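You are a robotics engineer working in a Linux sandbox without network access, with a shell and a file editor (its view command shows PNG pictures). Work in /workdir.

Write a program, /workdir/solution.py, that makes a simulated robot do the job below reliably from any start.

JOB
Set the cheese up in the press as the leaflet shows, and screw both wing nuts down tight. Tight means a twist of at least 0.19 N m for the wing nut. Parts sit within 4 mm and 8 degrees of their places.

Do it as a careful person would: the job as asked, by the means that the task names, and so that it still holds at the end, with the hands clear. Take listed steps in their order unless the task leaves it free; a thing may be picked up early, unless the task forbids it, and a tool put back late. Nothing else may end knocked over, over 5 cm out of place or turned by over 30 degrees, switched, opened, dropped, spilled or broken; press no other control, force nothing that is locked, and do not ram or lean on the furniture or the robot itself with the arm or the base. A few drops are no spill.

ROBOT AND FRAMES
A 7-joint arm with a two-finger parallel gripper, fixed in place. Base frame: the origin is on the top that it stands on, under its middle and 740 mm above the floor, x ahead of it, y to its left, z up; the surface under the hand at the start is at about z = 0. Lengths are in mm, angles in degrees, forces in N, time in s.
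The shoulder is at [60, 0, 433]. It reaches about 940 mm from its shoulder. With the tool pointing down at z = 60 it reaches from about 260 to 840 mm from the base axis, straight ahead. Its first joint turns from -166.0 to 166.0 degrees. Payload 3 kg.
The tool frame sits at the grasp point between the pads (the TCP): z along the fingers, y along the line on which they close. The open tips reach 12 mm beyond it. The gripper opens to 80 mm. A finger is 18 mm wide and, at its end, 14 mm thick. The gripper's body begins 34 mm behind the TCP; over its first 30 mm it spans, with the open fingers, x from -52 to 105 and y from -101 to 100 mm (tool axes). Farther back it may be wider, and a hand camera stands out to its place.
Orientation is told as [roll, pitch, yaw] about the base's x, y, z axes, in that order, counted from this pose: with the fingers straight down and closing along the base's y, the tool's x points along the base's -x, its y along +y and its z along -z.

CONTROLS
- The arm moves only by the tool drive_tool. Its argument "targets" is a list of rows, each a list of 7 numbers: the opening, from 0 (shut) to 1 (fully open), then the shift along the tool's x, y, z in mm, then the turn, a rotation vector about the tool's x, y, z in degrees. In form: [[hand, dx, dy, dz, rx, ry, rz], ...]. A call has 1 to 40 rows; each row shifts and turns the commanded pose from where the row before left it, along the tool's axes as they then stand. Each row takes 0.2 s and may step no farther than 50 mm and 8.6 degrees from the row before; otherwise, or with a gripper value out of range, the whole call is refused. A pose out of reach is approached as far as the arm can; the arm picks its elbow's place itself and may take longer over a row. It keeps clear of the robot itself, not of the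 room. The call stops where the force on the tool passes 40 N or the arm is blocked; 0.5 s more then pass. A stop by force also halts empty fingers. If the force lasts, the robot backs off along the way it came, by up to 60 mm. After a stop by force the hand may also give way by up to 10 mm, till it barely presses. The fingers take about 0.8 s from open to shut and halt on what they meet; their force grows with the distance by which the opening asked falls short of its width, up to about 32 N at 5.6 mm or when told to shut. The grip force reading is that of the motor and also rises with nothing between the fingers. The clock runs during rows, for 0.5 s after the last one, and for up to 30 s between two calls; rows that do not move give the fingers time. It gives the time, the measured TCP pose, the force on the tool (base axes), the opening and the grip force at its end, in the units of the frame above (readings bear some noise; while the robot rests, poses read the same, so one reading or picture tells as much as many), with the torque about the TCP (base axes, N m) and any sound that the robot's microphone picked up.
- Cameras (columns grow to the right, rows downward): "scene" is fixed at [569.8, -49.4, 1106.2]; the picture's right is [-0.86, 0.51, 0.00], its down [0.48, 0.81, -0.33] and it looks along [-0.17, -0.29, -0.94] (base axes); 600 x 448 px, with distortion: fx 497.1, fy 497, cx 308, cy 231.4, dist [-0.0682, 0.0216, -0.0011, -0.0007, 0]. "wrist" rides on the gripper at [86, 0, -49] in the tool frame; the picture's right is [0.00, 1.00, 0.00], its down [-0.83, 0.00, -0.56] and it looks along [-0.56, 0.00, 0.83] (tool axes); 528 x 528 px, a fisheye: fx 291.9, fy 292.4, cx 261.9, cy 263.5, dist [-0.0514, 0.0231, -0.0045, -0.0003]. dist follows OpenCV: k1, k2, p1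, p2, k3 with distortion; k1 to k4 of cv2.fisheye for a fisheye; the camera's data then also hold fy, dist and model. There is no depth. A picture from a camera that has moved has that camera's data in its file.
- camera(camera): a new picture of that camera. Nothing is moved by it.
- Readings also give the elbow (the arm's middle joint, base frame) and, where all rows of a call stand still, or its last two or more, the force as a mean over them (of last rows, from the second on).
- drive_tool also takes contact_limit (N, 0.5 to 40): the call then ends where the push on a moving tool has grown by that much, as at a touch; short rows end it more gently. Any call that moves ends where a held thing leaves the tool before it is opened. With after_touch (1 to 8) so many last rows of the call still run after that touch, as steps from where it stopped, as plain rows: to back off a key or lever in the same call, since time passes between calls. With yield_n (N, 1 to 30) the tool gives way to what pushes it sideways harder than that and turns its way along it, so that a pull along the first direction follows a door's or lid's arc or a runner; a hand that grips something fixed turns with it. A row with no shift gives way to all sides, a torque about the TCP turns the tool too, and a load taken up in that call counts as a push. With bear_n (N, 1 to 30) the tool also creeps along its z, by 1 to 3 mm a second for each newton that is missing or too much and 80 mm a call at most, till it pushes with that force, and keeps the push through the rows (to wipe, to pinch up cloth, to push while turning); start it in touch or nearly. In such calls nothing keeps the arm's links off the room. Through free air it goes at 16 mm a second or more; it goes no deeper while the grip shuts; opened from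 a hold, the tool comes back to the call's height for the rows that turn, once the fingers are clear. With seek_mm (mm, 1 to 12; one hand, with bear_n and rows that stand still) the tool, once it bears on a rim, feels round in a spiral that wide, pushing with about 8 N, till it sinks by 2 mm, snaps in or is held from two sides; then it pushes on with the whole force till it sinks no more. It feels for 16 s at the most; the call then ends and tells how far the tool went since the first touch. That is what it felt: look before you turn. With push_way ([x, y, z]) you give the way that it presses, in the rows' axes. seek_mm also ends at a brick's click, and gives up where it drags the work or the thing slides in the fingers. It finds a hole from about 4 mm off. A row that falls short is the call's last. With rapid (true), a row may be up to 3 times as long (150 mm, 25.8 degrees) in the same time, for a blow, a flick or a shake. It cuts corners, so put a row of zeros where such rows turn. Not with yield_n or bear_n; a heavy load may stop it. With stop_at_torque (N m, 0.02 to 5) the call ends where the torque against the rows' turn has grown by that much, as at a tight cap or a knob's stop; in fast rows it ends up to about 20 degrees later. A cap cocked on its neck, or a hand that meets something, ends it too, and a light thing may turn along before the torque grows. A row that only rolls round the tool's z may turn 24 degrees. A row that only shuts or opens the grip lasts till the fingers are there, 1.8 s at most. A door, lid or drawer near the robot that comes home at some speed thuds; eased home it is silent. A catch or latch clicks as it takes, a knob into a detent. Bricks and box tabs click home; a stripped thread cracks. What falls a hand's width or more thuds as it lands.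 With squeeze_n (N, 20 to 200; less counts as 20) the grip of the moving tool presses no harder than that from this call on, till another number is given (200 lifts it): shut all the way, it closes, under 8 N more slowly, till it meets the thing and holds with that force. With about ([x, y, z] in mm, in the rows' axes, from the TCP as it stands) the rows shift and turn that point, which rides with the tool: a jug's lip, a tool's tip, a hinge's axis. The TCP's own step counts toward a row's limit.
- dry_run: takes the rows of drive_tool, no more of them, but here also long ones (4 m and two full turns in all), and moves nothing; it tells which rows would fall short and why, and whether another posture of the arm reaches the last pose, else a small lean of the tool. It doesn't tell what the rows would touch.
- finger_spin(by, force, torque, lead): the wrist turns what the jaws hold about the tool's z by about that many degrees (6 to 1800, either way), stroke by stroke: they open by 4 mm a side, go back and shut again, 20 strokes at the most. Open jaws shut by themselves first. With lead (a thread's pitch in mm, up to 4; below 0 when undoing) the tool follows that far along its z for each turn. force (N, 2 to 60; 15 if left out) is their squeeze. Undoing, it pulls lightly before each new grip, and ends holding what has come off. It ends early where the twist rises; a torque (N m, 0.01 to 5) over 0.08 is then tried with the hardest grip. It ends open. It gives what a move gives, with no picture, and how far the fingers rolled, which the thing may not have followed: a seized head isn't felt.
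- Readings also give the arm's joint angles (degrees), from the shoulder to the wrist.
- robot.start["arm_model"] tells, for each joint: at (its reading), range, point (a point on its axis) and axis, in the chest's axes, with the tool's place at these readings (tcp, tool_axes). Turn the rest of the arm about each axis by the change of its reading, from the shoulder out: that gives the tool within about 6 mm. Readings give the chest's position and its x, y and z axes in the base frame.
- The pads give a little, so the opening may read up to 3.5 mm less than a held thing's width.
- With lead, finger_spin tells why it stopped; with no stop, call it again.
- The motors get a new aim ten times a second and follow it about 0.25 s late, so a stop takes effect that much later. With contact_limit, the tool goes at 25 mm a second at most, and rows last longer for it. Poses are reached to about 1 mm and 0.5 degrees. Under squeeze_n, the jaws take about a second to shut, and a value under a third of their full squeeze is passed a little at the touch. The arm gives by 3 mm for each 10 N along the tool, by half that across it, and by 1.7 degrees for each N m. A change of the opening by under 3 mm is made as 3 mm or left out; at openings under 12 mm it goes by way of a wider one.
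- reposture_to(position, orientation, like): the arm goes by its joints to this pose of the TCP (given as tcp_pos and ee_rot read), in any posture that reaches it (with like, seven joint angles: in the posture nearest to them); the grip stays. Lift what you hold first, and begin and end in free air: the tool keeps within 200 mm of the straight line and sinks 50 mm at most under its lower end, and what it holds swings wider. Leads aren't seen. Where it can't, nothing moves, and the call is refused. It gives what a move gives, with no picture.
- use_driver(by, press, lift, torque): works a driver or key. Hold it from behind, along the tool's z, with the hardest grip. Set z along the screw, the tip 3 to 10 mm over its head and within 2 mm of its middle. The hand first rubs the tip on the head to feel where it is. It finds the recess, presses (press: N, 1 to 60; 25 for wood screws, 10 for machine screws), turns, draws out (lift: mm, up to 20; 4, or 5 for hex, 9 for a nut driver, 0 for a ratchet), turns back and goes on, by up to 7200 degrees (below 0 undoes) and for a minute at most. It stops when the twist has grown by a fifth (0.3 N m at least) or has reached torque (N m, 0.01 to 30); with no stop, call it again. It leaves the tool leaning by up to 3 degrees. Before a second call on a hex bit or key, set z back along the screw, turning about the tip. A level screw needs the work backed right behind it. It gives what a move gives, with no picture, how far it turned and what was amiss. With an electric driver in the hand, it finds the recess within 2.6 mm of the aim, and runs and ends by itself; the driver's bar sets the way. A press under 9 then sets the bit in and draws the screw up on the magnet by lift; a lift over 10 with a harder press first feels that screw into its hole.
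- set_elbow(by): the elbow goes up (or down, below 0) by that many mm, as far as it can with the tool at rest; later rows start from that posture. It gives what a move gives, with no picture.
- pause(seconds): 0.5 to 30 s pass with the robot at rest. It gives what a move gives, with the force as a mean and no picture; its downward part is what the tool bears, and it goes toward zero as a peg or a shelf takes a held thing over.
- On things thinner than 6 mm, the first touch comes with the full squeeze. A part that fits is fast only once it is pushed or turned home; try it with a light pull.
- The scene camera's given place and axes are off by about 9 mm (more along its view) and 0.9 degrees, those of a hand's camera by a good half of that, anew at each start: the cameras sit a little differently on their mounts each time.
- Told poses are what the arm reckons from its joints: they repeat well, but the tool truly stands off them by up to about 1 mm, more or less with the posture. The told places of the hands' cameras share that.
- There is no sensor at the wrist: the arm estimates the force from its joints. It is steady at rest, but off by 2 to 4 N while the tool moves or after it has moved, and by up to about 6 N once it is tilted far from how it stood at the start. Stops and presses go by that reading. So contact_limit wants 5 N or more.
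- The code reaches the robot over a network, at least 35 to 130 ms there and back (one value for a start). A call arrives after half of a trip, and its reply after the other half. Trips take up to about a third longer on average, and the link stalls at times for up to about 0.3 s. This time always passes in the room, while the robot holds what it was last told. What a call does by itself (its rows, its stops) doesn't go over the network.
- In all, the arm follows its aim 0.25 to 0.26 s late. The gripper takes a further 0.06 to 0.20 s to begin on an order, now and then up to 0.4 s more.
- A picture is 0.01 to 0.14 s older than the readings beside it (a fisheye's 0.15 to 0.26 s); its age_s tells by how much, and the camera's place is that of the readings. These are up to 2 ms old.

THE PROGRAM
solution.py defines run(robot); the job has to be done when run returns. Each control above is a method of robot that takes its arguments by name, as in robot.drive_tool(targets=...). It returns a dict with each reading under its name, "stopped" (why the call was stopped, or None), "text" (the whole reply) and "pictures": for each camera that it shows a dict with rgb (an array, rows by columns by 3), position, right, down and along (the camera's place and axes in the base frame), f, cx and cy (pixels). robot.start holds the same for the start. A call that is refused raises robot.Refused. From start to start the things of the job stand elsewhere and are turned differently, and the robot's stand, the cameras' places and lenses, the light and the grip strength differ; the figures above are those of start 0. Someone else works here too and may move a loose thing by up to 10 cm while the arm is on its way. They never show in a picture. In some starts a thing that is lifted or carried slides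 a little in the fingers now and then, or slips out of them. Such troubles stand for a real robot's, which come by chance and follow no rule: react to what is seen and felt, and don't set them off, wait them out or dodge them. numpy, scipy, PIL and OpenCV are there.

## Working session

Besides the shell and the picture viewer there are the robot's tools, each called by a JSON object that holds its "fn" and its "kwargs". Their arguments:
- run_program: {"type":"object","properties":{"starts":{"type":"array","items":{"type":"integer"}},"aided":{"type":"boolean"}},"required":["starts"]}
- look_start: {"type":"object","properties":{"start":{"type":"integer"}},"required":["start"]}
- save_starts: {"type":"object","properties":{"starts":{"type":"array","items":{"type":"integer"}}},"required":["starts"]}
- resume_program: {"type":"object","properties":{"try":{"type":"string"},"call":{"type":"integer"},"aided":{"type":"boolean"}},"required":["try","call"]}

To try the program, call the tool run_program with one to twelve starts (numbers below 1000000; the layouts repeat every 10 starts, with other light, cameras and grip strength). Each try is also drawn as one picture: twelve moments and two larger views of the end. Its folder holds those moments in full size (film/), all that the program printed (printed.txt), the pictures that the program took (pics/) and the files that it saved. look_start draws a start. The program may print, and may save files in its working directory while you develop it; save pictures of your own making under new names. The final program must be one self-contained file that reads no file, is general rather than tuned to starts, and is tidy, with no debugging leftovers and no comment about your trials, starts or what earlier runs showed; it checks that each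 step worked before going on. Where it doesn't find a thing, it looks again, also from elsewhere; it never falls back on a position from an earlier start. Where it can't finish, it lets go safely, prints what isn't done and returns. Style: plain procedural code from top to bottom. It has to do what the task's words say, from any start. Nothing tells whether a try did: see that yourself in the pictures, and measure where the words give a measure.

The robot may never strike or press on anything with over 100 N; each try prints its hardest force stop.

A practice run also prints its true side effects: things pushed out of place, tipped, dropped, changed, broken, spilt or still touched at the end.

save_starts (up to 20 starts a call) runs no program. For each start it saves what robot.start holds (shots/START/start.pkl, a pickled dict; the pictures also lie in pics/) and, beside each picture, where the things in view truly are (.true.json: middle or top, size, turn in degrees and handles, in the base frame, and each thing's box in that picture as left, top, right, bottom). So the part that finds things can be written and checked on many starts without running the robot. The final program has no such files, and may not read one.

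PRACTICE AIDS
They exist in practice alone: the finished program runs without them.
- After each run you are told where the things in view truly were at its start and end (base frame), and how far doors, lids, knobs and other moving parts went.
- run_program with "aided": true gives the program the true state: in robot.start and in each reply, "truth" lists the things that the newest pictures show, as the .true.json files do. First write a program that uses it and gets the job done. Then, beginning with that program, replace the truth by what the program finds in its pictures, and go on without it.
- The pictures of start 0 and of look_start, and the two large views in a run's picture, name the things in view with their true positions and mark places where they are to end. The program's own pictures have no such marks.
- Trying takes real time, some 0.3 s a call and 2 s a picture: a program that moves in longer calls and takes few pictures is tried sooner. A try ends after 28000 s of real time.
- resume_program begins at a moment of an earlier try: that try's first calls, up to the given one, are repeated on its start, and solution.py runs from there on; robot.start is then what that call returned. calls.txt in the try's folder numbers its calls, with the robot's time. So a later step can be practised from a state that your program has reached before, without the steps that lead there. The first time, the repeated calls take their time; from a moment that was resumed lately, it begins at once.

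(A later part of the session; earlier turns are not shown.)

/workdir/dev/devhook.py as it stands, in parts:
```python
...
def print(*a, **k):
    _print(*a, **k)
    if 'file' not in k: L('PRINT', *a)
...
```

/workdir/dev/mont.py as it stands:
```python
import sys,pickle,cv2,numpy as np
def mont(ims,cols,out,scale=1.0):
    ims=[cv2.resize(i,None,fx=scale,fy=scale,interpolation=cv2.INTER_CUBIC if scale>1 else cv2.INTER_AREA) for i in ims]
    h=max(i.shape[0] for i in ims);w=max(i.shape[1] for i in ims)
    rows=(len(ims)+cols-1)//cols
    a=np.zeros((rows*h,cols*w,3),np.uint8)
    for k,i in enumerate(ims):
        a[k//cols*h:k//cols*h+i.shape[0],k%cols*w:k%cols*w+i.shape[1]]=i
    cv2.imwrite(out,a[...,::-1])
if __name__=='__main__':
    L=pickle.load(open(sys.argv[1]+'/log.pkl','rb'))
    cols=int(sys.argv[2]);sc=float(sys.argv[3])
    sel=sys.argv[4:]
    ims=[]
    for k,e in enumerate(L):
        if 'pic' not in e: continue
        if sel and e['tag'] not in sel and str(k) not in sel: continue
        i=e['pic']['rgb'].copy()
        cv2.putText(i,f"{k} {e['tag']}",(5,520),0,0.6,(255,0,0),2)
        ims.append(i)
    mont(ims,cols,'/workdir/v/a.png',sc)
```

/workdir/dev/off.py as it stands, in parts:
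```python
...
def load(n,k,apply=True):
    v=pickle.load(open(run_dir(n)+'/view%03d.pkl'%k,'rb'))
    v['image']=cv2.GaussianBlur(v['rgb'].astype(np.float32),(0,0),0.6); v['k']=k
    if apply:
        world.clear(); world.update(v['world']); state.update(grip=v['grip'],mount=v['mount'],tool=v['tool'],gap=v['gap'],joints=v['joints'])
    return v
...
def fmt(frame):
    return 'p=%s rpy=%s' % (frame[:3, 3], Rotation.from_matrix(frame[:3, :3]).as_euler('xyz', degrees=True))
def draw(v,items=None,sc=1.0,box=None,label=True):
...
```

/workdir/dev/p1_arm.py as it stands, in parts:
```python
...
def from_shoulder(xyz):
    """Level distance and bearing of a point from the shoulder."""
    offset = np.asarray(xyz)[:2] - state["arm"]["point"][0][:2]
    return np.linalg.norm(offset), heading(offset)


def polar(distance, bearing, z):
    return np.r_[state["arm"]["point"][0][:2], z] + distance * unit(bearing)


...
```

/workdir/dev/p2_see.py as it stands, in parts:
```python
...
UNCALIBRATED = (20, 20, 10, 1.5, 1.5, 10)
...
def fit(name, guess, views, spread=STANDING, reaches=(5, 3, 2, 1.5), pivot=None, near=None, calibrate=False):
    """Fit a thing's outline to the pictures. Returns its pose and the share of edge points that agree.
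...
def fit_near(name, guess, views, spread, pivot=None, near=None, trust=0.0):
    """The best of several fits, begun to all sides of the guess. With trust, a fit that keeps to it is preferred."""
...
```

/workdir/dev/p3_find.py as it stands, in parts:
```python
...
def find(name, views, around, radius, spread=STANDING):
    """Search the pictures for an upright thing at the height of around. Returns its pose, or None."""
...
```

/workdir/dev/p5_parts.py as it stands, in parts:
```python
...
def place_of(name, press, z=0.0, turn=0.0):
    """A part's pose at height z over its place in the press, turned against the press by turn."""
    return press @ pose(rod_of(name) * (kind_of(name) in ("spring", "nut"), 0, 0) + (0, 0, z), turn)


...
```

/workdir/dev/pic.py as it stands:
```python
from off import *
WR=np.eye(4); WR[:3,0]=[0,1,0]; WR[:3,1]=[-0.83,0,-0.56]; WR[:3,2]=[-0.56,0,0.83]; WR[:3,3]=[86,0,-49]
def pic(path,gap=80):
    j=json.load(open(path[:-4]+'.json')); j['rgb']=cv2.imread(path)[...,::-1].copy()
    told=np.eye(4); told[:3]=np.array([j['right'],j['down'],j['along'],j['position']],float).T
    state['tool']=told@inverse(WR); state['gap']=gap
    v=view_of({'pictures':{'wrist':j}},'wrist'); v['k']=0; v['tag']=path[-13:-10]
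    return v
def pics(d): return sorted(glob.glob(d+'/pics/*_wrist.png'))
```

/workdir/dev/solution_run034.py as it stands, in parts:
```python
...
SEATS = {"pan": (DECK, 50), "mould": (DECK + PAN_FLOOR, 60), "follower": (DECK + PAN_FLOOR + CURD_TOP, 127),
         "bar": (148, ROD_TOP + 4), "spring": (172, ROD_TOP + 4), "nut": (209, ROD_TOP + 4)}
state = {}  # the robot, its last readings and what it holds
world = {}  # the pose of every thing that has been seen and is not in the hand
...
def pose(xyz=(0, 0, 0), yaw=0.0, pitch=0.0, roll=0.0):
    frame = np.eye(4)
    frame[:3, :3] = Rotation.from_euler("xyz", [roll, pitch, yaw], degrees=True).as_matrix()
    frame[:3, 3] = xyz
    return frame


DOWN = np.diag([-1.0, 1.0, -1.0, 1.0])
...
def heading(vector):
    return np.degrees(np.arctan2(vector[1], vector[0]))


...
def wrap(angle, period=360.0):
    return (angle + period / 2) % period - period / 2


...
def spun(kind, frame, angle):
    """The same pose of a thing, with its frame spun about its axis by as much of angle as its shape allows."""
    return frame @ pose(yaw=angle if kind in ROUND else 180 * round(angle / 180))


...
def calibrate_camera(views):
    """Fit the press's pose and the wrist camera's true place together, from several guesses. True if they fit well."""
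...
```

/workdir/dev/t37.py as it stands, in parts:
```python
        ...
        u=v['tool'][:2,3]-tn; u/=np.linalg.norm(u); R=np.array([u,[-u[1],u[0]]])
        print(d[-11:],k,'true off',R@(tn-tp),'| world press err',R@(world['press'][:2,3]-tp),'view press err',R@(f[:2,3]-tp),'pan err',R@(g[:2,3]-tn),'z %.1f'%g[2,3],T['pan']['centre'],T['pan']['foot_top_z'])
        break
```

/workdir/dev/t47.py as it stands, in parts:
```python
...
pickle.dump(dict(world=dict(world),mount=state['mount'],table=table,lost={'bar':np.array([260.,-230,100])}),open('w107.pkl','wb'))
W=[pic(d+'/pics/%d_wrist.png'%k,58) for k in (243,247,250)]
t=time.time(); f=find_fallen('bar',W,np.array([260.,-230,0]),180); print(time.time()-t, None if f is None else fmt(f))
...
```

```bash
cd /workdir/runs; md5sum ../solution.py; for s in 122 126 120; do echo == $s; cat 039_start$s/printed.txt | cut -c1-150; ls 039_start$s/pics/*_wrist.png | sed 's/.*\///; s/_wrist.png//' | sort -n | tr '\n' ' '; echo; done; ls 039_start126/film; ls 039_start126/pics | grep -v "wrist\.\(png\|json\)"; head -150 039_start126/calls.txt | awk '{printf "%s:%s:%s ", $1,$2,substr($4,1,3)}'
```

```text
677e07c7f6cc6ba95a44655d6d81f5bb  ../solution.py
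== 122
The cheese is set up in the press and both wing nuts are tight.
000 005 008 012 017 020 029 033 036 046 053 064 075 080 087 098 110 117 121 125 128 133 150 157 168 179 189 211 218 228 240 246 253 263 275 287 309 315 326 337 347 366 373 382 400 406 414 431 510 516 587 
== 126
Mishap: the arm was stopped on its way (the force on the tool passed its limit at 40 N (the readings are from after the stop); the commanded pose is n
The cheese is set up in the press and both wing nuts are tight.
000 006 009 013 018 022 027 031 035 043 050 061 073 077 084 104 108 112 116 120 127 137 146 152 168 175 185 196 205 226 233 244 256 265 286 292 302 314 319 325 333 344 354 373 379 388 406 412 419 437 515 522 599 
== 120
Mishap: the arm cannot swing to its place.
The cheese is set up in the press and both wing nuts are tight.
000 005 010 013 018 022 027 031 035 040 044 049 053 057 066 073 084 096 110 116 121 124 127 131 138 145 157 170 176 191 198 208 218 225 231 254 258 262 265 269 276 284 296 307 326 333 343 355 362 368 379 391 400 419 425 434 451 458 466 485 557 563 644 
00_0s.png
01_49s.png
02_83s.png
03_106s.png
04_152s.png
05_209s.png
06_290s.png
07_401s.png
08_554s.png
09_651s.png
10_763s.png
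11_872s.png
000_scene.json
000_scene.png
1:2.1:dri 2:3.2:rep 3:4.4:rep 4:5.5:pau 5:5.5:cam 6:7.2:rep 7:8.3:pau 8:8.4:cam 9:11.0:rep 10:12.1:pau 11:12.2:cam 12:15.0:rep 13:17.8:rep 14:18.9:pau 15:18.9:cam 16:21.8:rep 17:22.8:pau 18:22.9:cam 19:42.6:rep 20:45.4:rep 21:46.5:pau 22:46.5:cam 23:49.3:rep 24:50.4:pau 25:50.5:cam 26:53.3:rep 27:54.4:pau 28:54.4:cam 29:60.0:rep 30:61.7:rep 31:63.3:rep 32:65.0:rep 33:66.0:pau 34:66.1:cam 35:67.6:dri 36:68.5:dri 37:71.3:dri 38:72.5:dri 39:73.5:pau 40:73.6:cam 41:75.7:dri 42:77.1:dri 43:78.7:rep 44:80.1:rep 45:81.5:rep 46:82.9:rep 47:83.7:dri 48:84.8:pau 49:84.8:cam 50:87.6:dri 51:88.4:dri 52:89.4:dri 53:90.3:dri 54:91.3:dri 55:93.6:dri 56:94.5:dri 57:96.3:dri 58:97.4:pau 59:97.5:cam 60:99.6:rep 61:100.6:pau 62:100.7:cam 63:102.0:dri 64:103.0:dri 65:105.8:dri 66:106.9:dri 67:108.0:pau 68:108.1:cam 69:110.5:dri 70:111.9:dri 71:113.5:rep 72:114.7:rep 73:115.8:pau 74:116.6:dri 75:120.2:dri 76:122.1:dri 77:127.1:dri 78:130.1:dri 79:131.2:dri 80:132.2:dri 81:134.1:dri 82:136.2:rep 83:137.3:pau 84:137.4:cam 85:140.9:rep 86:141.9:pau 87:142.0:cam 88:144.9:rep 89:147.7:rep 90:148.8:pau 91:148.8:cam 92:151.7:rep 93:152.7:pau 94:152.8:cam 95:154.8:rep 96:156.8:rep 97:157.8:pau 98:157.9:cam 99:159.9:dri 100:160.8:dri 101:163.6:dri 102:164.8:dri 103:165.9:pau 104:165.9:cam 105:168.3:dri 106:169.7:dri 107:172.3:rep 108:174.4:rep 109:175.6:rep 110:176.4:dri 111:177.4:pau 112:177.5:cam 113:179.2:dri 114:180.0:dri 115:181.0:dri 116:183.8:dri 117:184.8:dri 118:186.5:dri 119:187.6:pau 120:187.7:cam 121:190.1:rep 122:191.4:rep 123:192.8:rep 124:194.1:rep 125:195.2:pau 126:195.2:cam 127:196.7:dri 128:197.8:dri 129:200.4:dri 130:201.6:dri 131:204.0:dri 132:205.0:dri 133:207.4:dri 134:208.6:dri 135:209.5:dri 136:211.5:dri 137:212.9:rep 138:214.0:rep 139:215.0:pau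 140:215.1:cam 141:216.3:dri 142:217.3:dri 143:220.1:dri 144:221.2:dri 145:222.3:pau 146:222.4:cam 147:224.3:dri 148:225.7:dri 149:227.4:rep 150:228.9:rep 
```

View /workdir/runs/039_start126/film.png

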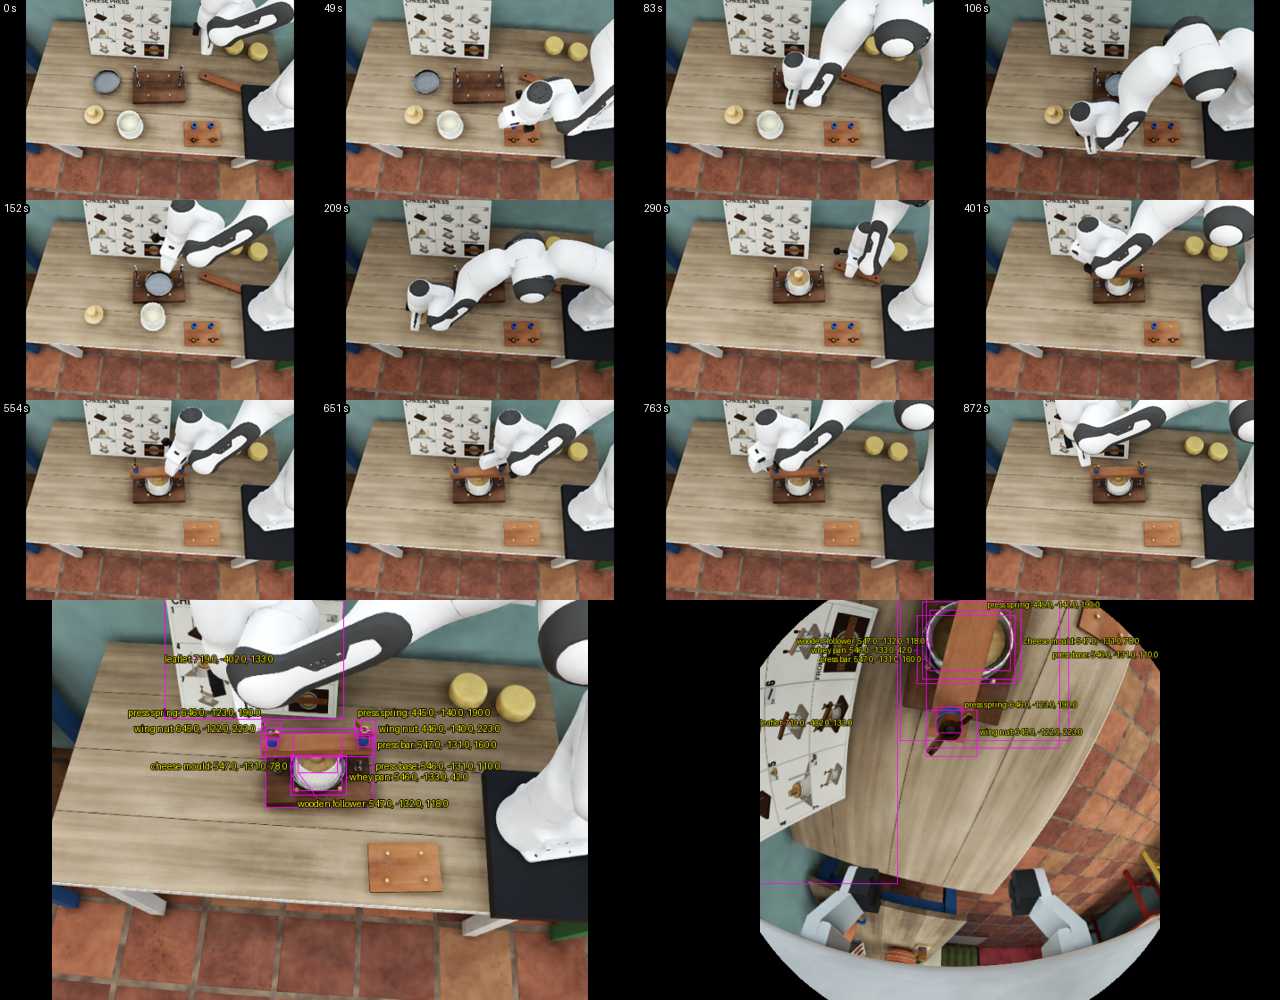

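```bash
cd /workdir; cp solution.py dev/solution_run039.py; cat > solution.py <<'E'
def run(robot):
    print(robot.start["text"][:900])
    robot.camera(camera="wrist"); robot.camera(camera="scene")
E
```

```text
(no output)
```

{"fn": "resume_program", "kwargs": {"try": "039_start126", "call": 72}}

```text
start 126: the program ran to its end; ended at 115 s after 2 calls; force stops 1, the hardest at 40 N; side effects: cp mould is still touched; picture: runs/040_start126/film.png
truly, at the start (base frame, mm): press base middle [547.0, -128.0, 110.0], turned -174.0 degrees; whey pan middle [817.0, -141.0, 10.0], turned -145.0 degrees; cheese mould middle [665.0, 85.0, 43.0], turned -151.0 degrees; wooden follower middle [850.0, 38.0, 30.0], turned 161.0 degrees; press bar middle [216.0, -175.0, 12.0], turned 162.0 degrees; press spring middle [366.0, 69.0, 28.0], turned -176.0 degrees; press spring middle [287.0, 63.0, 28.0], turned -176.0 degrees; wing nut middle [367.0, 134.0, 24.0], turned -176.0 degrees; wing nut middle [277.0, 127.0, 24.0], turned -176.0 degrees; small farm cheese middle [150.0, -410.0, 22.0], turned 180.0 degrees; peg board middle [324.0, 96.0, 10.0], turned -176.0 degrees
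truly, at the end (base frame, mm): press base middle [546.0, -130.0, 110.0], turned -174.0 degrees; whey pan middle [547.0, -133.0, 42.0], turned -169.0 degrees; cheese mould middle [562.0, -29.0, 97.0], turned -168.0 degrees; wooden follower middle [850.0, 38.0, 30.0], turned 161.0 degrees; press bar middle [216.0, -175.0, 12.0], turned 162.0 degrees; press spring middle [366.0, 69.0, 28.0], turned -176.0 degrees; press spring middle [287.0, 63.0, 28.0], turned -176.0 degrees; wing nut middle [367.0, 134.0, 24.0], turned -176.0 degrees; wing nut middle [277.0, 127.0, 24.0], turned -176.0 degrees; peg board middle [324.0, 96.0, 10.0], turned -176.0 degrees; leaflet middle [719.0, -402.0, 133.0], turned 180.0 degrees
t: 114.7
tcp_pos: [562.6, -1.9, 165.2]
ee_rot: [0.7, 0.1, -0.4]
contact_force: [0.7, 1.3, -4.3]
torque: [0.24, 0.12, -0.1]
finger_gap: 5.1
grip_force: 36.3
joint angles: [-0.9, 21.6, 0.6, 136.1, 1.4, 22.4, -1.2]
elbow: [253.1, -1.9, 696.1]
chest position: [-0.1, 0.1, 432.9]
chest axes: [[1.0, -0.0001, -0.0001], [0.0001, 1.0, 0.0], [0.0001, 0.0, 1.0]]
stops so far: 1, the hardest at 40 N
stopped: the force on the tool passed its limit at 40 N (the readings are from after the stop); the commanded pose is now the measured one
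```

```bash
cd /workdir; cp dev/solution_run039.py solution.py; md5sum solution.py; ls runs | tail -2; ls runs/040*/pics | tail -6
```

```text
677e07c7f6cc6ba95a44655d6d81f5bb  solution.py
039_start129
040_start126
091_wrist.json
091_wrist.png
092_scene.json
092_scene.png
```

```bash
cd /workdir/dev; python3 - <<'E'
import cv2,json
from mont import mont
ims=[]
for p in ('039_start126/pics/073_wrist','039_start126/pics/077_wrist','040_start126/pics/091_wrist'):
    i=cv2.imread('/workdir/runs/%s.png'%p)[...,::-1].copy()
    print(json.load(open('/workdir/runs/%s.json'%p))['position'])
    cv2.putText(i,p[-9:],(5,515),0,0.7,(255,0,0),2); ims.append(i)
ims.append(cv2.imread('/workdir/runs/040_start126/pics/092_scene.png')[...,::-1].copy())
mont(ims,2,'/workdir/v/a.png')
E
```

```text
[472.0, -46.0, 197.6]
[568.6, 114.3, 215.2]
[477.1, -1.7, 214.6]
```

View /workdir/v/a.png

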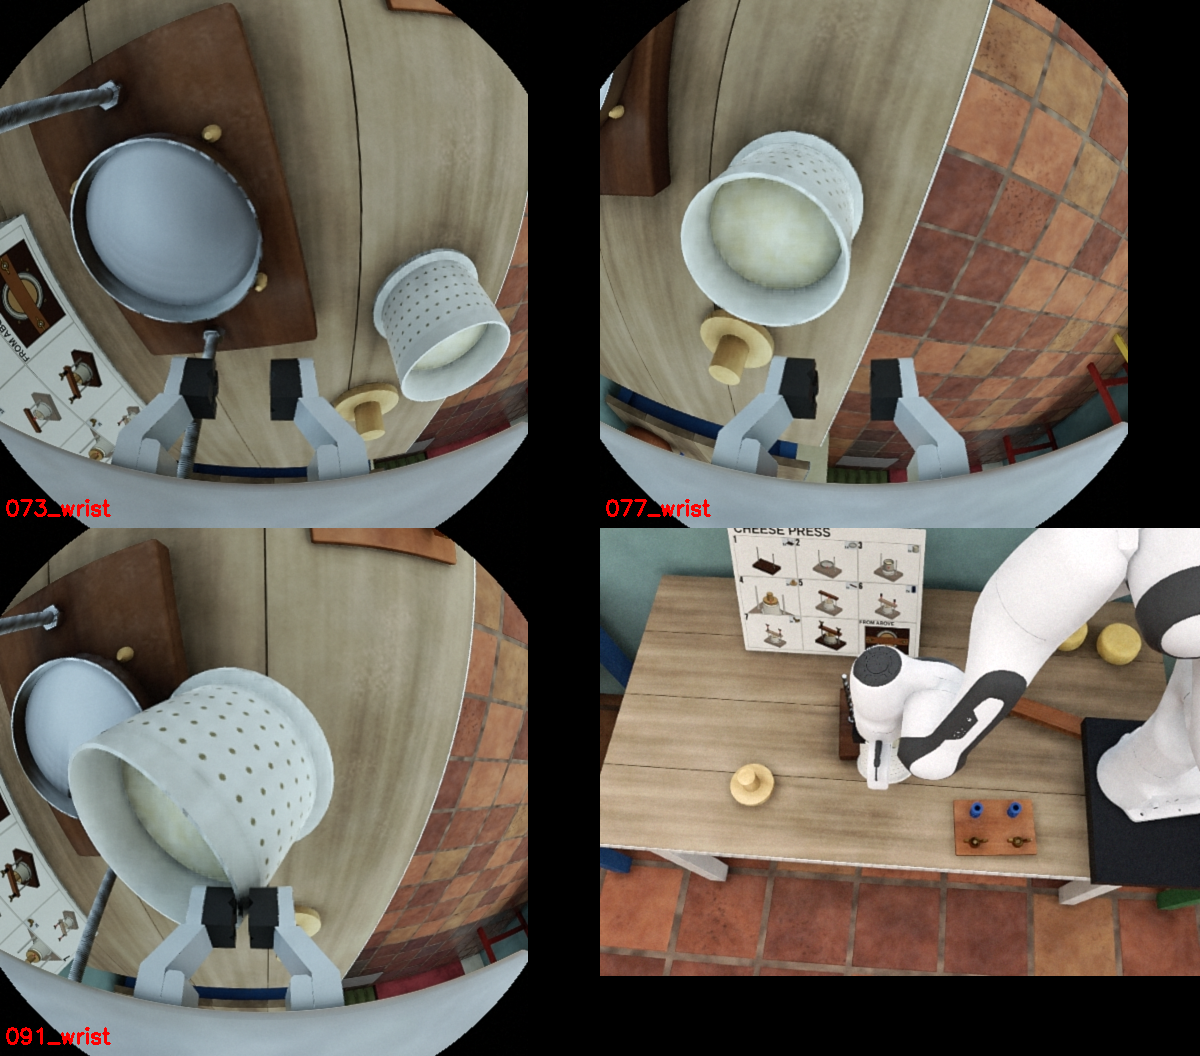

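```bash
cd /workdir; awk '{printf "%s:%s:%s ", $1,$2,substr($4,1,3)}' runs/039_start122/calls.txt | tr ' ' '\n' | grep cam | tr '\n' ' '; cat > solution.py <<'E'
def run(robot):
    for c in ("wrist", "scene"):
        for o in robot.camera(camera=c)["truth"]:
            if o["name"] in ("press base", "whey pan", "cheese mould", "wooden follower", "press bar"):
                print(c, o["name"], o["centre"], o["yaw"], o["tilt"])
E
```

```text
4:5.4:cam 7:8.2:cam 10:12.0:cam 14:18.7:cam 17:22.6:cam 19:36.7:cam 23:46.3:cam 26:50.2:cam 29:54.2:cam 36:65.9:cam 42:73.7:cam 51:85.3:cam 60:96.9:cam 64:101.3:cam 70:108.8:cam 79:121.3:cam 89:133.4:cam 95:141.3:cam 99:148.0:cam 102:151.9:cam 105:155.9:cam 109:164.9:cam 124:187.8:cam 130:195.4:cam 140:207.8:cam 150:220.4:cam 159:231.4:cam 179:262.4:cam 185:270.1:cam 194:283.9:cam 205:302.1:cam 211:309.1:cam 217:316.6:cam 227:328.7:cam 238:344.9:cam 249:359.6:cam 269:394.2:cam 275:401.1:cam 285:414.5:cam 296:431.3:cam 305:442.1:cam 323:476.5:cam 329:484.0:cam 338:497.6:cam 355:521.5:cam 361:529.5:cam 368:540.4:cam 385:564.0:cam 459:711.4:cam 465:717.6:cam 533:853.9:cam 
```

{"fn": "resume_program", "kwargs": {"try": "039_start122", "call": 89, "aided": true}}

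```text
start 122: the program ran to its end; ended at 134 s after 2 calls; force stops 0; side effects: none; picture: runs/041_start122/film.png
truly, at the start (base frame, mm): press base middle [547.0, -70.0, 110.0], turned 170.0 degrees; whey pan middle [787.0, -68.0, 10.0], turned 180.0 degrees; cheese mould middle [709.0, 156.0, 43.0], turned 174.0 degrees; wooden follower middle [905.0, 133.0, 30.0], turned -159.0 degrees; press bar middle [224.0, -162.0, 12.0], turned 169.0 degrees; press spring middle [330.0, 64.0, 28.0], turned -163.0 degrees; press spring middle [253.0, 41.0, 28.0], turned -163.0 degrees; wing nut middle [316.0, 128.0, 24.0], turned -163.0 degrees; wing nut middle [229.0, 102.0, 24.0], turned -163.0 degrees; peg board middle [283.0, 82.0, 10.0], turned -163.0 degrees
truly, at the end (base frame, mm): press base middle [547.0, -70.0, 110.0], turned 170.0 degrees; whey pan middle [546.0, -69.0, 42.0], turned -175.0 degrees; cheese mould middle [547.0, -68.0, 78.0], turned -179.0 degrees; wooden follower middle [905.0, 133.0, 30.0], turned -159.0 degrees; press bar middle [224.0, -162.0, 12.0], turned 169.0 degrees; press spring middle [330.0, 64.0, 28.0], turned -163.0 degrees; press spring middle [253.0, 41.0, 28.0], turned -163.0 degrees; wing nut middle [316.0, 128.0, 24.0], turned -163.0 degrees; wing nut middle [229.0, 102.0, 24.0], turned -163.0 degrees; peg board middle [283.0, 82.0, 10.0], turned -163.0 degrees
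wrist press base [547.0, -70.0, 110.0] 170.0 0
wrist whey pan [546.0, -69.0, 42.0] -175.0 0
wrist cheese mould [547.0, -68.0, 78.0] -179.0 0
wrist wooden follower [905.0, 133.0, 30.0] -159.0 0
wrist press bar [224.0, -162.0, 12.0] 169.0 0
scene press base [547.0, -70.0, 110.0] 170.0 0
scene whey pan [546.0, -69.0, 42.0] -175.0 0
scene cheese mould [547.0, -68.0, 78.0] -179.0 0
scene wooden follower [905.0, 133.0, 30.0] -159.0 0
scene press bar [224.0, -162.0, 12.0] 169.0 0
```

{"fn": "resume_program", "kwargs": {"try": "039_start122", "call": 150, "aided": true}}

```text
start 122: the program ran to its end; ended at 221 s after 2 calls; force stops 0; side effects: none; picture: runs/042_start122/film.png
truly, at the start (base frame, mm): press base middle [547.0, -70.0, 110.0], turned 170.0 degrees; whey pan middle [787.0, -68.0, 10.0], turned 180.0 degrees; cheese mould middle [709.0, 156.0, 43.0], turned 174.0 degrees; wooden follower middle [905.0, 133.0, 30.0], turned -159.0 degrees; press bar middle [224.0, -162.0, 12.0], turned 169.0 degrees; press spring middle [330.0, 64.0, 28.0], turned -163.0 degrees; press spring middle [253.0, 41.0, 28.0], turned -163.0 degrees; wing nut middle [316.0, 128.0, 24.0], turned -163.0 degrees; wing nut middle [229.0, 102.0, 24.0], turned -163.0 degrees; peg board middle [283.0, 82.0, 10.0], turned -163.0 degrees
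truly, at the end (base frame, mm): press base middle [547.0, -70.0, 110.0], turned 170.0 degrees; whey pan middle [546.0, -69.0, 42.0], turned -175.0 degrees; cheese mould middle [547.0, -68.0, 78.0], turned -179.0 degrees; wooden follower middle [548.0, -67.0, 118.0], turned -154.0 degrees; press bar middle [224.0, -162.0, 12.0], turned 169.0 degrees; press spring middle [330.0, 64.0, 28.0], turned -163.0 degrees; press spring middle [253.0, 41.0, 28.0], turned -163.0 degrees; wing nut middle [316.0, 128.0, 24.0], turned -163.0 degrees; wing nut middle [229.0, 102.0, 24.0], turned -163.0 degrees; peg board middle [283.0, 82.0, 10.0], turned -163.0 degrees
wrist press base [547.0, -70.0, 110.0] 170.0 0
wrist whey pan [546.0, -69.0, 42.0] -175.0 0
wrist cheese mould [547.0, -68.0, 78.0] -179.0 0
wrist wooden follower [548.0, -67.0, 118.0] -154.0 0
wrist press bar [224.0, -162.0, 12.0] 169.0 0
scene press base [547.0, -70.0, 110.0] 170.0 0
scene whey pan [546.0, -69.0, 42.0] -175.0 0
scene cheese mould [547.0, -68.0, 78.0] -179.0 0
scene wooden follower [548.0, -67.0, 118.0] -154.0 0
scene press bar [224.0, -162.0, 12.0] 169.0 0
```

{"fn": "resume_program", "kwargs": {"try": "039_start122", "call": 533, "aided": true}}

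```text
start 122: the program ran to its end; ended at 854 s after 2 calls; force stops 0; side effects: none; picture: runs/043_start122/film.png
truly, at the start (base frame, mm): press base middle [547.0, -70.0, 110.0], turned 170.0 degrees; whey pan middle [787.0, -68.0, 10.0], turned 180.0 degrees; cheese mould middle [709.0, 156.0, 43.0], turned 174.0 degrees; wooden follower middle [905.0, 133.0, 30.0], turned -159.0 degrees; press bar middle [224.0, -162.0, 12.0], turned 169.0 degrees; press spring middle [330.0, 64.0, 28.0], turned -163.0 degrees; press spring middle [253.0, 41.0, 28.0], turned -163.0 degrees; wing nut middle [316.0, 128.0, 24.0], turned -163.0 degrees; wing nut middle [229.0, 102.0, 24.0], turned -163.0 degrees; peg board middle [283.0, 82.0, 10.0], turned -163.0 degrees
truly, at the end (base frame, mm): press base middle [547.0, -70.0, 110.0], turned 170.0 degrees; whey pan middle [547.0, -69.0, 42.0], turned -175.0 degrees; cheese mould middle [548.0, -67.0, 78.0], turned -179.0 degrees; wooden follower middle [549.0, -66.0, 118.0], turned -154.0 degrees; press bar middle [549.0, -69.0, 160.0], turned -10.0 degrees; press spring middle [646.0, -85.0, 190.0], turned 176.0 degrees; press spring middle [448.0, -51.0, 190.0], turned 146.0 degrees; wing nut middle [449.0, -53.0, 223.0], turned -23.0 degrees; wing nut middle [646.0, -86.0, 223.0], turned -25.0 degrees; leaflet middle [930.0, -281.0, 133.0], turned 171.0 degrees
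wrist press base [547.0, -70.0, 110.0] 170.0 0
wrist whey pan [547.0, -69.0, 42.0] -175.0 0
wrist cheese mould [548.0, -67.0, 78.0] -179.0 0
wrist wooden follower [549.0, -66.0, 118.0] -154.0 0
wrist press bar [549.0, -69.0, 160.0] -10.0 0
scene press base [547.0, -70.0, 110.0] 170.0 0
scene whey pan [547.0, -69.0, 42.0] -175.0 0
scene cheese mould [548.0, -67.0, 78.0] -179.0 0
scene wooden follower [549.0, -66.0, 118.0] -154.0 0
scene press bar [549.0, -69.0, 160.0] -10.0 0
```

```bash
cd /workdir; cp dev/solution_run039.py solution.py; md5sum solution.py
```

```text
677e07c7f6cc6ba95a44655d6d81f5bb  solution.py
```

```bash
cd /workdir/dev; cat > t50.py <<'E'
from pic import *
import sys
TR={118:((568,49),(1,-1),(0,-1),(1,0)),119:((541,-59),(1,-1),(0,-1),(1,-1)),120:((350,-434),(-1,0),(0,0),(0,0)),121:((353,-415),(0,-1),(-2,-1),(-1,-1)),
122:((547,-70),(-1,1),(0,2),(1,3)),123:((431,-332),(-1,-1),(-2,-1),(-1,-1)),124:((347,-440),(1,-1),(1,0),(2,-1)),125:((563,-152),(0,1),(-1,0),(0,1)),
126:((546,-130),(0,-2),(1,0),(1,-1)),127:((541,-78),(1,-1),(-1,0),(0,1)),128:((568,49),(-1,0),(-1,1),(1,1)),129:((541,-59),(1,-1),(0,-1),(1,-1))}
for s in map(int,sys.argv[1:]):
    d='/workdir/runs/039_start%d'%s
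    P=sorted(pics(d),key=lambda p:int(p.split('/')[-1].split('_')[0]))
    world.clear(); world['stand']=pose(); state['mount']=np.eye(4); state['grip']=None
    v0=pic(P[1]); V=[pic(p) for p in P[2:6]]
    f=find('press',[v0],polar(450,-20,0),400,UNCALIBRATED)
    world["press"] = spun("press", f, wrap(from_shoulder(f[:3, 3])[1] - heading(f[:3, 0])))
    calibrate_camera(V); c=world['press'][:3,3]
    print(s,'press err',c[:2]-TR[s][0],'mount',fmt(state['mount']))
    n=0
    for p in P[6:45]:
        v=pic(p,53); t=v['tool'][:3,3]
        if np.linalg.norm(t[:2]-c[:2])>75: continue
        name='pan' if abs(t[2]-149)<4 else 'mould' if abs(t[2]-212)<4 else 'follower' if abs(t[2]-236)<4 else None
        if not name: continue
        for k in ('pan','mould','follower'):
            world.pop(k,None)
        for k in ('pan','mould','follower'):
            world[k]=place_of(k,world['press'],SEATS[k][0])
            if k==name: break
        press,sh=fit("press", world["press"], [v], (3, 3, 0, 0, 0, 1))
        guess=pose(place_of(name, press, SEATS[name][0])[:3, 3])
        out=[]
        for spread in ((5,5,1,0,0,0),(5,5,3,2,2,1))[:2 if name=='follower' else 1]:
            fr,share=fit_near(name,guess,[v],spread); out.append('%s %.2f'%((fr-guess)[:3,3].round(1),share))
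        if name=='follower':
            g=pose(place_of('mould', press, SEATS['mould'][0])[:3, 3]); fr,share=fit_near('mould',g,[v],(5,5,1,0,0,0)); out.append('mould %s %.2f'%((fr-g)[:3,3].round(1),share))
        print('   ',p[-13:-10],name,'true',TR[s][1+['pan','mould','follower'].index(name)],*out,' press moved',(press-world['press'])[:2,3].round(1),'%.2f'%sh,flush=True)
E
(python3 t50.py 118 119 120 121 122 123 > o1.txt 2>&1 &  python3 t50.py 124 125 126 127 128 129 > o2.txt 2>&1; wait); cat o1.txt o2.txt
```

```text
118 press err [1.03 0.01] mount p=[ 1.15 -0.19  6.24] rpy=[-0.28  0.36 -0.  ]
    075 pan true (1, -1) [-0.5 -1.7  0.1] 0.95  press moved [0.2 0.4] 0.92
    098 pan true (1, -1) [-0.4 -0.9 -0.4] 0.30  press moved [-0.3  0.3] 0.49
    110 mould true (0, -1) [-0.2 -0.7 -0.1] 0.88  press moved [-0.2 -0.3] 0.76
    163 follower true (1, 0) [ 0.3  0.9 -0. ] 0.74 [-0.8 -0.5  1.3] 0.83 mould [-0.3 -0.6  0.3] 0.81  press moved [-0.1 -0.2] 0.86
119 press err [-0.59 -0.39] mount p=[1.01 1.42 3.28] rpy=[-0.31  0.34 -0.  ]
    075 pan true (1, -1) [ 0.4 -1.5  0.1] 0.92  press moved [-0.4  0.6] 0.87
    099 pan true (1, -1) [ 0.6  0.3 -0.6] 0.36  press moved [-0.5 -0. ] 0.59
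    111 mould true (0, -1) [ 0.  -0.6 -0.2] 0.86  press moved [-0.2  0.3] 0.79
    163 follower true (1, -1) [ 1.5 -0.7 -0. ] 0.79 [ 1.5 -0.9  0.1] 0.81 mould [-0.2 -0.8 -0. ] 0.80  press moved [0.4 0. ] 0.86
Traceback (most recent call last):
  File "/workdir/dev/t50.py", line 12, in <module>
    world["press"] = spun("press", f, wrap(from_shoulder(f[:3, 3])[1] - heading(f[:3, 0])))
                                                         ~^^^^^^^
TypeError: 'NoneType' object is not subscriptable
124 press err [0.77 0.01] mount p=[3.22 0.79 3.89] rpy=[-0.07 -0.25  0.  ]
    083 mould true (1, 0) [-3.5  4.7  5.1] 0.27  press moved [-0.4  0.4] 0.94
    087 mould true (1, 0) [-4.3 -4.   4. ] 0.24  press moved [-0.4  0.1] 0.80
    090 mould true (1, 0) [ 2.1 -4.7  1.5] 0.35  press moved [-0.3 -0. ] 0.86
    120 pan true (1, -1) [-0.6 -1.4 -0.3] 0.93  press moved [0. 0.] 0.93
    141 pan true (1, -1) [ 1.4  1.6 -4.1] 0.28  press moved [-0.6  0.2] 0.53
    152 mould true (1, 0) [ 0.2  0.2 -0.1] 0.88  press moved [-0.2  0.1] 0.74
    245 follower true (2, -1) [ 0.8  0.3 -0.3] 0.80 [ 0.7 -0.2  0.1] 0.83 mould [0.2 0.1 0. ] 0.85  press moved [-0.4 -0.1] 0.84
125 press err [ 0.31 -0.87] mount p=[ -4.7   -4.85 -13.4 ] rpy=[ 0.05 -0.23 -0.  ]
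    074 pan true (0, 1) [-1.1 -0.4 -0.2] 0.95  press moved [ 0.6 -0.1] 0.82
    093 pan true (0, 1) [-1.1 -0.2 -1. ] 0.40  press moved [ 0.5 -0.1] 0.65
    105 mould true (-1, 0) [-0.6 -0.2 -0.4] 0.87  press moved [0.4 0.1] 0.80
    157 follower true (0, 1) [-0.3  1.1  0.7] 0.82 [0.2 0.7 0.9] 0.81 mould [-0.8  0.4  0. ] 0.90  press moved [-0.1 -0.3] 0.83
126 press err [0.73 3.07] mount p=[ 6.97 -0.9  -2.29] rpy=[-0.18  0.11 -0.  ]
    073 pan true (0, -2) [ 0.8 -1.6 -0.8] 0.85  press moved [0.  0.1] 0.84
    137 pan true (0, -2) [ 1.1 -1.8 -1.7] 0.30  press moved [-0.8 -2.7] 0.56
    146 mould true (1, 0) [ 1.3 -0.5 -0.2] 0.90  press moved [-0.8 -2.5] 0.75
    196 follower true (1, -1) [ 1.2 -1.9 -0.3] 0.81 [ 1.2 -2.3 -0.2] 0.83 mould [ 1.1 -0.8 -0.2] 0.86  press moved [-0.4 -2. ] 0.96
127 press err [-0.53  0.02] mount p=[ 2.7  -2.52 -3.77] rpy=[-0.74 -0.24  0.  ]
    073 pan true (1, -1) [-0.3 -1.2  0.1] 0.93  press moved [0.4 0.5] 0.87
    097 pan true (1, -1) [-0.3 -0.2 -0.6] 0.32  press moved [0.2 0.1] 0.47
    108 mould true (-1, 0) [-1.1  0.4  0.1] 0.88  press moved [ 0.2 -0.2] 0.71
    161 follower true (0, 1) [-0.8  1.3  0.1] 0.81 [-1.9  0.1  1.3] 0.83 mould [-1.1  0.4  0.5] 0.87  press moved [ 0.  -0.2] 0.85
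128 press err [0.03 0.7 ] mount p=[-2.17 -0.12  6.9 ] rpy=[-0.62 -0.01  0.  ]
    074 pan true (-1, 0) [-1.2 -0.7 -0.1] 0.93  press moved [ 0.6 -0.1] 0.92
    096 pan true (-1, 0) [-1.1  0.5 -0.3] 0.34  press moved [-0.4 -0.2] 0.45
    107 mould true (-1, 1) [-1.   0.4 -0.1] 0.87  press moved [-0.5 -0.4] 0.70
    161 follower true (1, 1) [-0.3  0.6  0.3] 0.78 [0.  0.2 0.7] 0.81 mould [-0.8  0.5  0.1] 0.85  press moved [-0.2 -0.7] 0.90
129 press err [ 0.95 -0.69] mount p=[-0.96 -1.57 11.85] rpy=[-0.64  0.48 -0.  ]
    076 pan true (1, -1) [ 0.  -1.4 -0. ] 0.93  press moved [-0.5  0.7] 0.88
    100 pan true (1, -1) [ 0.2 -0.6 -1.1] 0.27  press moved [-0.6  1. ] 0.37
    112 mould true (0, -1) [-0.  -0.4 -0.1] 0.88  press moved [-0.2  0.5] 0.72
    163 follower true (1, -1) [-0.1 -0.3 -0.1] 0.71 [-0.8 -1.2  0.7] 0.76 mould [-0.  -0.3  0.1] 0.86  press moved [ 0.  -0.2] 0.92
```

```bash
cd /workdir/dev; sed -i 's/polar(450,-20,0),400/np.r_[TR[s][0],0],200/; s/v0=pic(P\[1\]); V=\[pic(p) for p in P\[2:6\]\]/v0=pic(P[1]); V=[pic(p) for p in P[2:6]]/' t50.py; (python3 t50.py 122 120 > o1.txt 2>&1 &  python3 t50.py 121 123 > o2.txt 2>&1; wait); cat o1.txt o2.txt | grep -v "pan true.* 0\.[23][0-9]  press"
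```

```text
122 press err [-0.04  0.62] mount p=[-2.12  1.66  4.31] rpy=[-0.21  0.76 -0.  ]
    075 pan true (-1, 1) [-0.6 -0.   0.1] 0.90  press moved [ 1.1 -1. ] 0.89
    110 mould true (0, 2) [0.4 1.3 0.2] 0.89  press moved [-0.5 -1.1] 0.63
    179 follower true (1, 3) [1.3 2.8 0.1] 0.77 [1.5 3.  0.4] 0.81 mould [0.4 1.3 0.7] 0.80  press moved [-0.1 -1.1] 0.74
120 press err [ 3.39 -6.26] mount p=[-0.77 -4.88 18.08] rpy=[0.42 0.88 0.  ]
    096 pan true (-1, 0) [ 0.4  0.6 -1. ] 0.94  press moved [-2.   4.5] 0.92
    110 pan true (-1, 0) [-2.  -1.3 -0.9] 0.97  press moved [-2.1  4.2] 0.94
    157 mould true (0, 0) [-4.7  2.  -0.8] 0.89  press moved [-0.1  2.6] 0.54
    170 mould true (0, 0) [-1.2 -1.  -1. ] 0.86  press moved [-2.2  4.3] 0.81
    218 follower true (0, 0) [-5.5  4.5 -1.2] 0.64 [-7.   4.4 -0.5] 0.70 mould [-5.9  4.4 -2. ] 0.93  press moved [1.7 1.5] 0.38
121 press err [-0.7   0.66] mount p=[-4.78 -1.92 -6.46] rpy=[-0.15  0.12 -0.  ]
    072 pan true (0, -1) [-1.  -0.7  0.5] 0.95  press moved [0.8 0.1] 0.63
    094 pan true (0, -1) [-0.7 -0.4  0.6] 0.46  press moved [ 0.6 -0. ] 0.60
    106 mould true (-2, -1) [-1.5 -0.8  0.6] 0.83  press moved [ 0.6 -0.1] 0.73
    157 follower true (-1, -1) [-1.3 -0.6  1.3] 0.78 [-1.3 -1.1  1.3] 0.84 mould [-1.1 -0.6  0.5] 0.86  press moved [ 0.1 -0.1] 0.79
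123 press err [0.02 0.36] mount p=[ -4.18   2.2  -12.42] rpy=[-0.57 -0.47  0.  ]
    075 pan true (-1, -1) [-1.6 -1.8 -0. ] 0.97  press moved [0.4 0.4] 0.85
    098 pan true (-1, -1) [-0.3 -0.8 -0.4] 0.41  press moved [0.4 0.1] 0.54
    109 mould true (-2, -1) [-2.  -0.9 -0.2] 0.90  press moved [0.6 0.2] 0.73
    162 follower true (-1, -1) [-1.5 -0.9  0.5] 0.82 [-1.6 -2.1  1.1] 0.89 mould [-1.8 -1.   0.1] 0.90  press moved [0.3 0. ] 0.83
```

```bash
cd /workdir/dev; head -75 /workdir/runs/039_start120/calls.txt | awk '{printf "%s:%s:%s ", $1,$2,substr($4,1,3)}'; echo; cat > t51.py <<'E'
from pic import *
d='/workdir/runs/039_start120'
P=sorted(pics(d),key=lambda p:int(p.split('/')[-1].split('_')[0]))
for p in P[:20]: print(p[-13:-10], fmt(pic(p)['tool']@DOWN))
world.clear(); world['stand']=pose(); state['mount']=np.eye(4); state['grip']=None
v0=pic(P[1]); V=[pic(p) for p in P[2:6]]
f=find('press',[v0],np.r_[350,-434,0],400,UNCALIBRATED); print(fmt(f))
f=spun("press", f, wrap(from_shoulder(f[:3, 3])[1] - heading(f[:3, 0])))
for x, y in ((0, 0), (-7, 0), (7, 0), (0, -7), (0, 7)):
    world['press']=f
    frame, state["mount"] = f, pose((x, y, 0))
    for _ in range(2):
        frame, share = fit("press", frame, V, reaches=(12, 8, 5, 3, 2, 1.5), calibrate=True)
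    print(x,y,'%.2f'%share,fmt(frame),fmt(state['mount']))
world['press']=f; state['mount']=np.eye(4); calibrate_camera(V)
mont([draw(v,{'press':world['press']}) for v in V],2,'/workdir/v/a.png')
E
python3 t51.py
```

```text
1:2.2:dri 2:4.1:rep 3:5.2:pau 4:5.3:cam 5:7.2:rep 6:9.2:rep 7:10.3:pau 8:10.3:cam 9:13.8:rep 10:14.9:pau 11:15.0:cam 12:17.9:rep 13:20.7:rep 14:21.8:pau 15:21.9:cam 16:24.7:rep 17:25.8:pau 18:25.9:cam 19:32.2:rep 20:35.0:rep 21:36.1:pau 22:36.2:cam 23:38.9:rep 24:40.0:pau 25:40.0:cam 26:43.5:rep 27:44.6:pau 28:44.7:cam 29:47.5:rep 30:50.3:rep 31:51.5:pau 32:51.6:cam 33:54.4:rep 34:55.5:pau 35:55.6:cam 36:74.0:rep 37:76.8:rep 38:77.8:pau 39:77.9:cam 40:80.8:rep 41:81.8:pau 42:81.9:cam 43:84.8:rep 44:85.8:pau 45:85.9:cam 46:91.3:rep 47:92.7:rep 48:94.1:rep 49:95.5:rep 50:96.9:rep 51:98.0:pau 52:98.1:cam 53:99.8:dri 54:100.9:dri 55:103.7:dri 56:104.9:dri 57:106.0:pau 58:106.1:cam 59:108.5:dri 60:109.9:dri 61:111.6:rep 62:113.2:rep 63:114.7:rep 64:116.0:rep 65:116.8:dri 66:117.9:pau 67:118.0:cam 68:120.7:dri 69:121.5:dri 70:122.5:dri 71:123.5:dri 72:124.5:dri 73:126.8:dri 74:128.0:dri 75:129.8:dri 
000 p=[ 398.88 -277.28  321.91] rpy=[-0.06 -0.1   0.32]
005 p=[ 346.67 -438.44  340.83] rpy=[ -0.11  -0.12 -56.59]
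010 p=[ 658.31 -168.79  320.99] rpy=[  0.11  -0.08 -19.42]
013 p=[ 663.69 -212.18  301.13] rpy=[   0.04   -0.31 -104.34]
018 p=[ 595.34 -166.87  290.96] rpy=[ 0.03 -0.2  70.69]
022 p=[ 553.29 -194.68  290.81] rpy=[ -0.15  -0.1  150.83]
027 p=[ 319.08 -430.96  341.13] rpy=[ -0.03  -0.18 -58.86]
031 p=[ 391.58 -420.15  320.72] rpy=[ -0.02  -0.1  -56.07]
035 p=[ 370.66 -458.76  300.92] rpy=[  -0.18   -0.3  -140.78]
040 p=[ 342.16 -380.83  290.43] rpy=[ 0.   -0.18 34.21]
044 p=[ 292.24 -378.67  290.35] rpy=[  0.04  -0.39 114.04]
049 p=[ 319.84 -178.27  210.45] rpy=[ -0.26  -0.26 -34.27]
053 p=[ 320.15 -178.28  210.1 ] rpy=[ 0.05 -0.36 50.37]
057 p=[ 319.97 -178.41  210.74] rpy=[ -0.13  -0.13 135.47]
066 p=[ 574.18 -562.01  108.19] rpy=[ -0.07  -0.28 120.31]
073 p=[ 572.47 -565.29   18.08] rpy=[  0.62  -0.14 120.29]
084 p=[ 394.07 -383.25   79.38] rpy=[  0.33  -0.14 139.23]
096 p=[ 395.29 -383.22  149.42] rpy=[  3.18   0.01 139.01]
110 p=[ 394.81 -385.6   152.51] rpy=[  3.12   0.02 139.03]
116 p=[ 631.09 -378.04  166.83] rpy=[  0.2   -0.25 135.28]
p=[ 344.9  -426.46    0.  ] rpy=[  0.     0.   137.73]
0 0 0.84 p=[ 353.39 -440.24    0.  ] rpy=[  0.     0.   -41.29] p=[-0.76 -4.81 18.12] rpy=[0.43 0.88 0.  ]
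-7 0 0.62 p=[ 347.48 -423.64    0.  ] rpy=[  0.     0.   -42.93] p=[5.95 7.12 8.43] rpy=[ 0.61 -2.56 -0.01]
7 0 0.84 p=[ 353.39 -440.26    0.  ] rpy=[  0.     0.   -41.28] p=[-0.77 -4.88 18.08] rpy=[0.42 0.88 0.  ]
0 -7 0.84 p=[ 353.38 -440.25    0.  ] rpy=[  0.     0.   -41.29] p=[-0.74 -4.82 18.1 ] rpy=[0.42 0.87 0.  ]
0 7 0.54 p=[ 349.15 -425.71    0.  ] rpy=[  0.     0.   -43.49] p=[1.08 6.06 6.88] rpy=[ 0.34 -1.77 -0.01]
```

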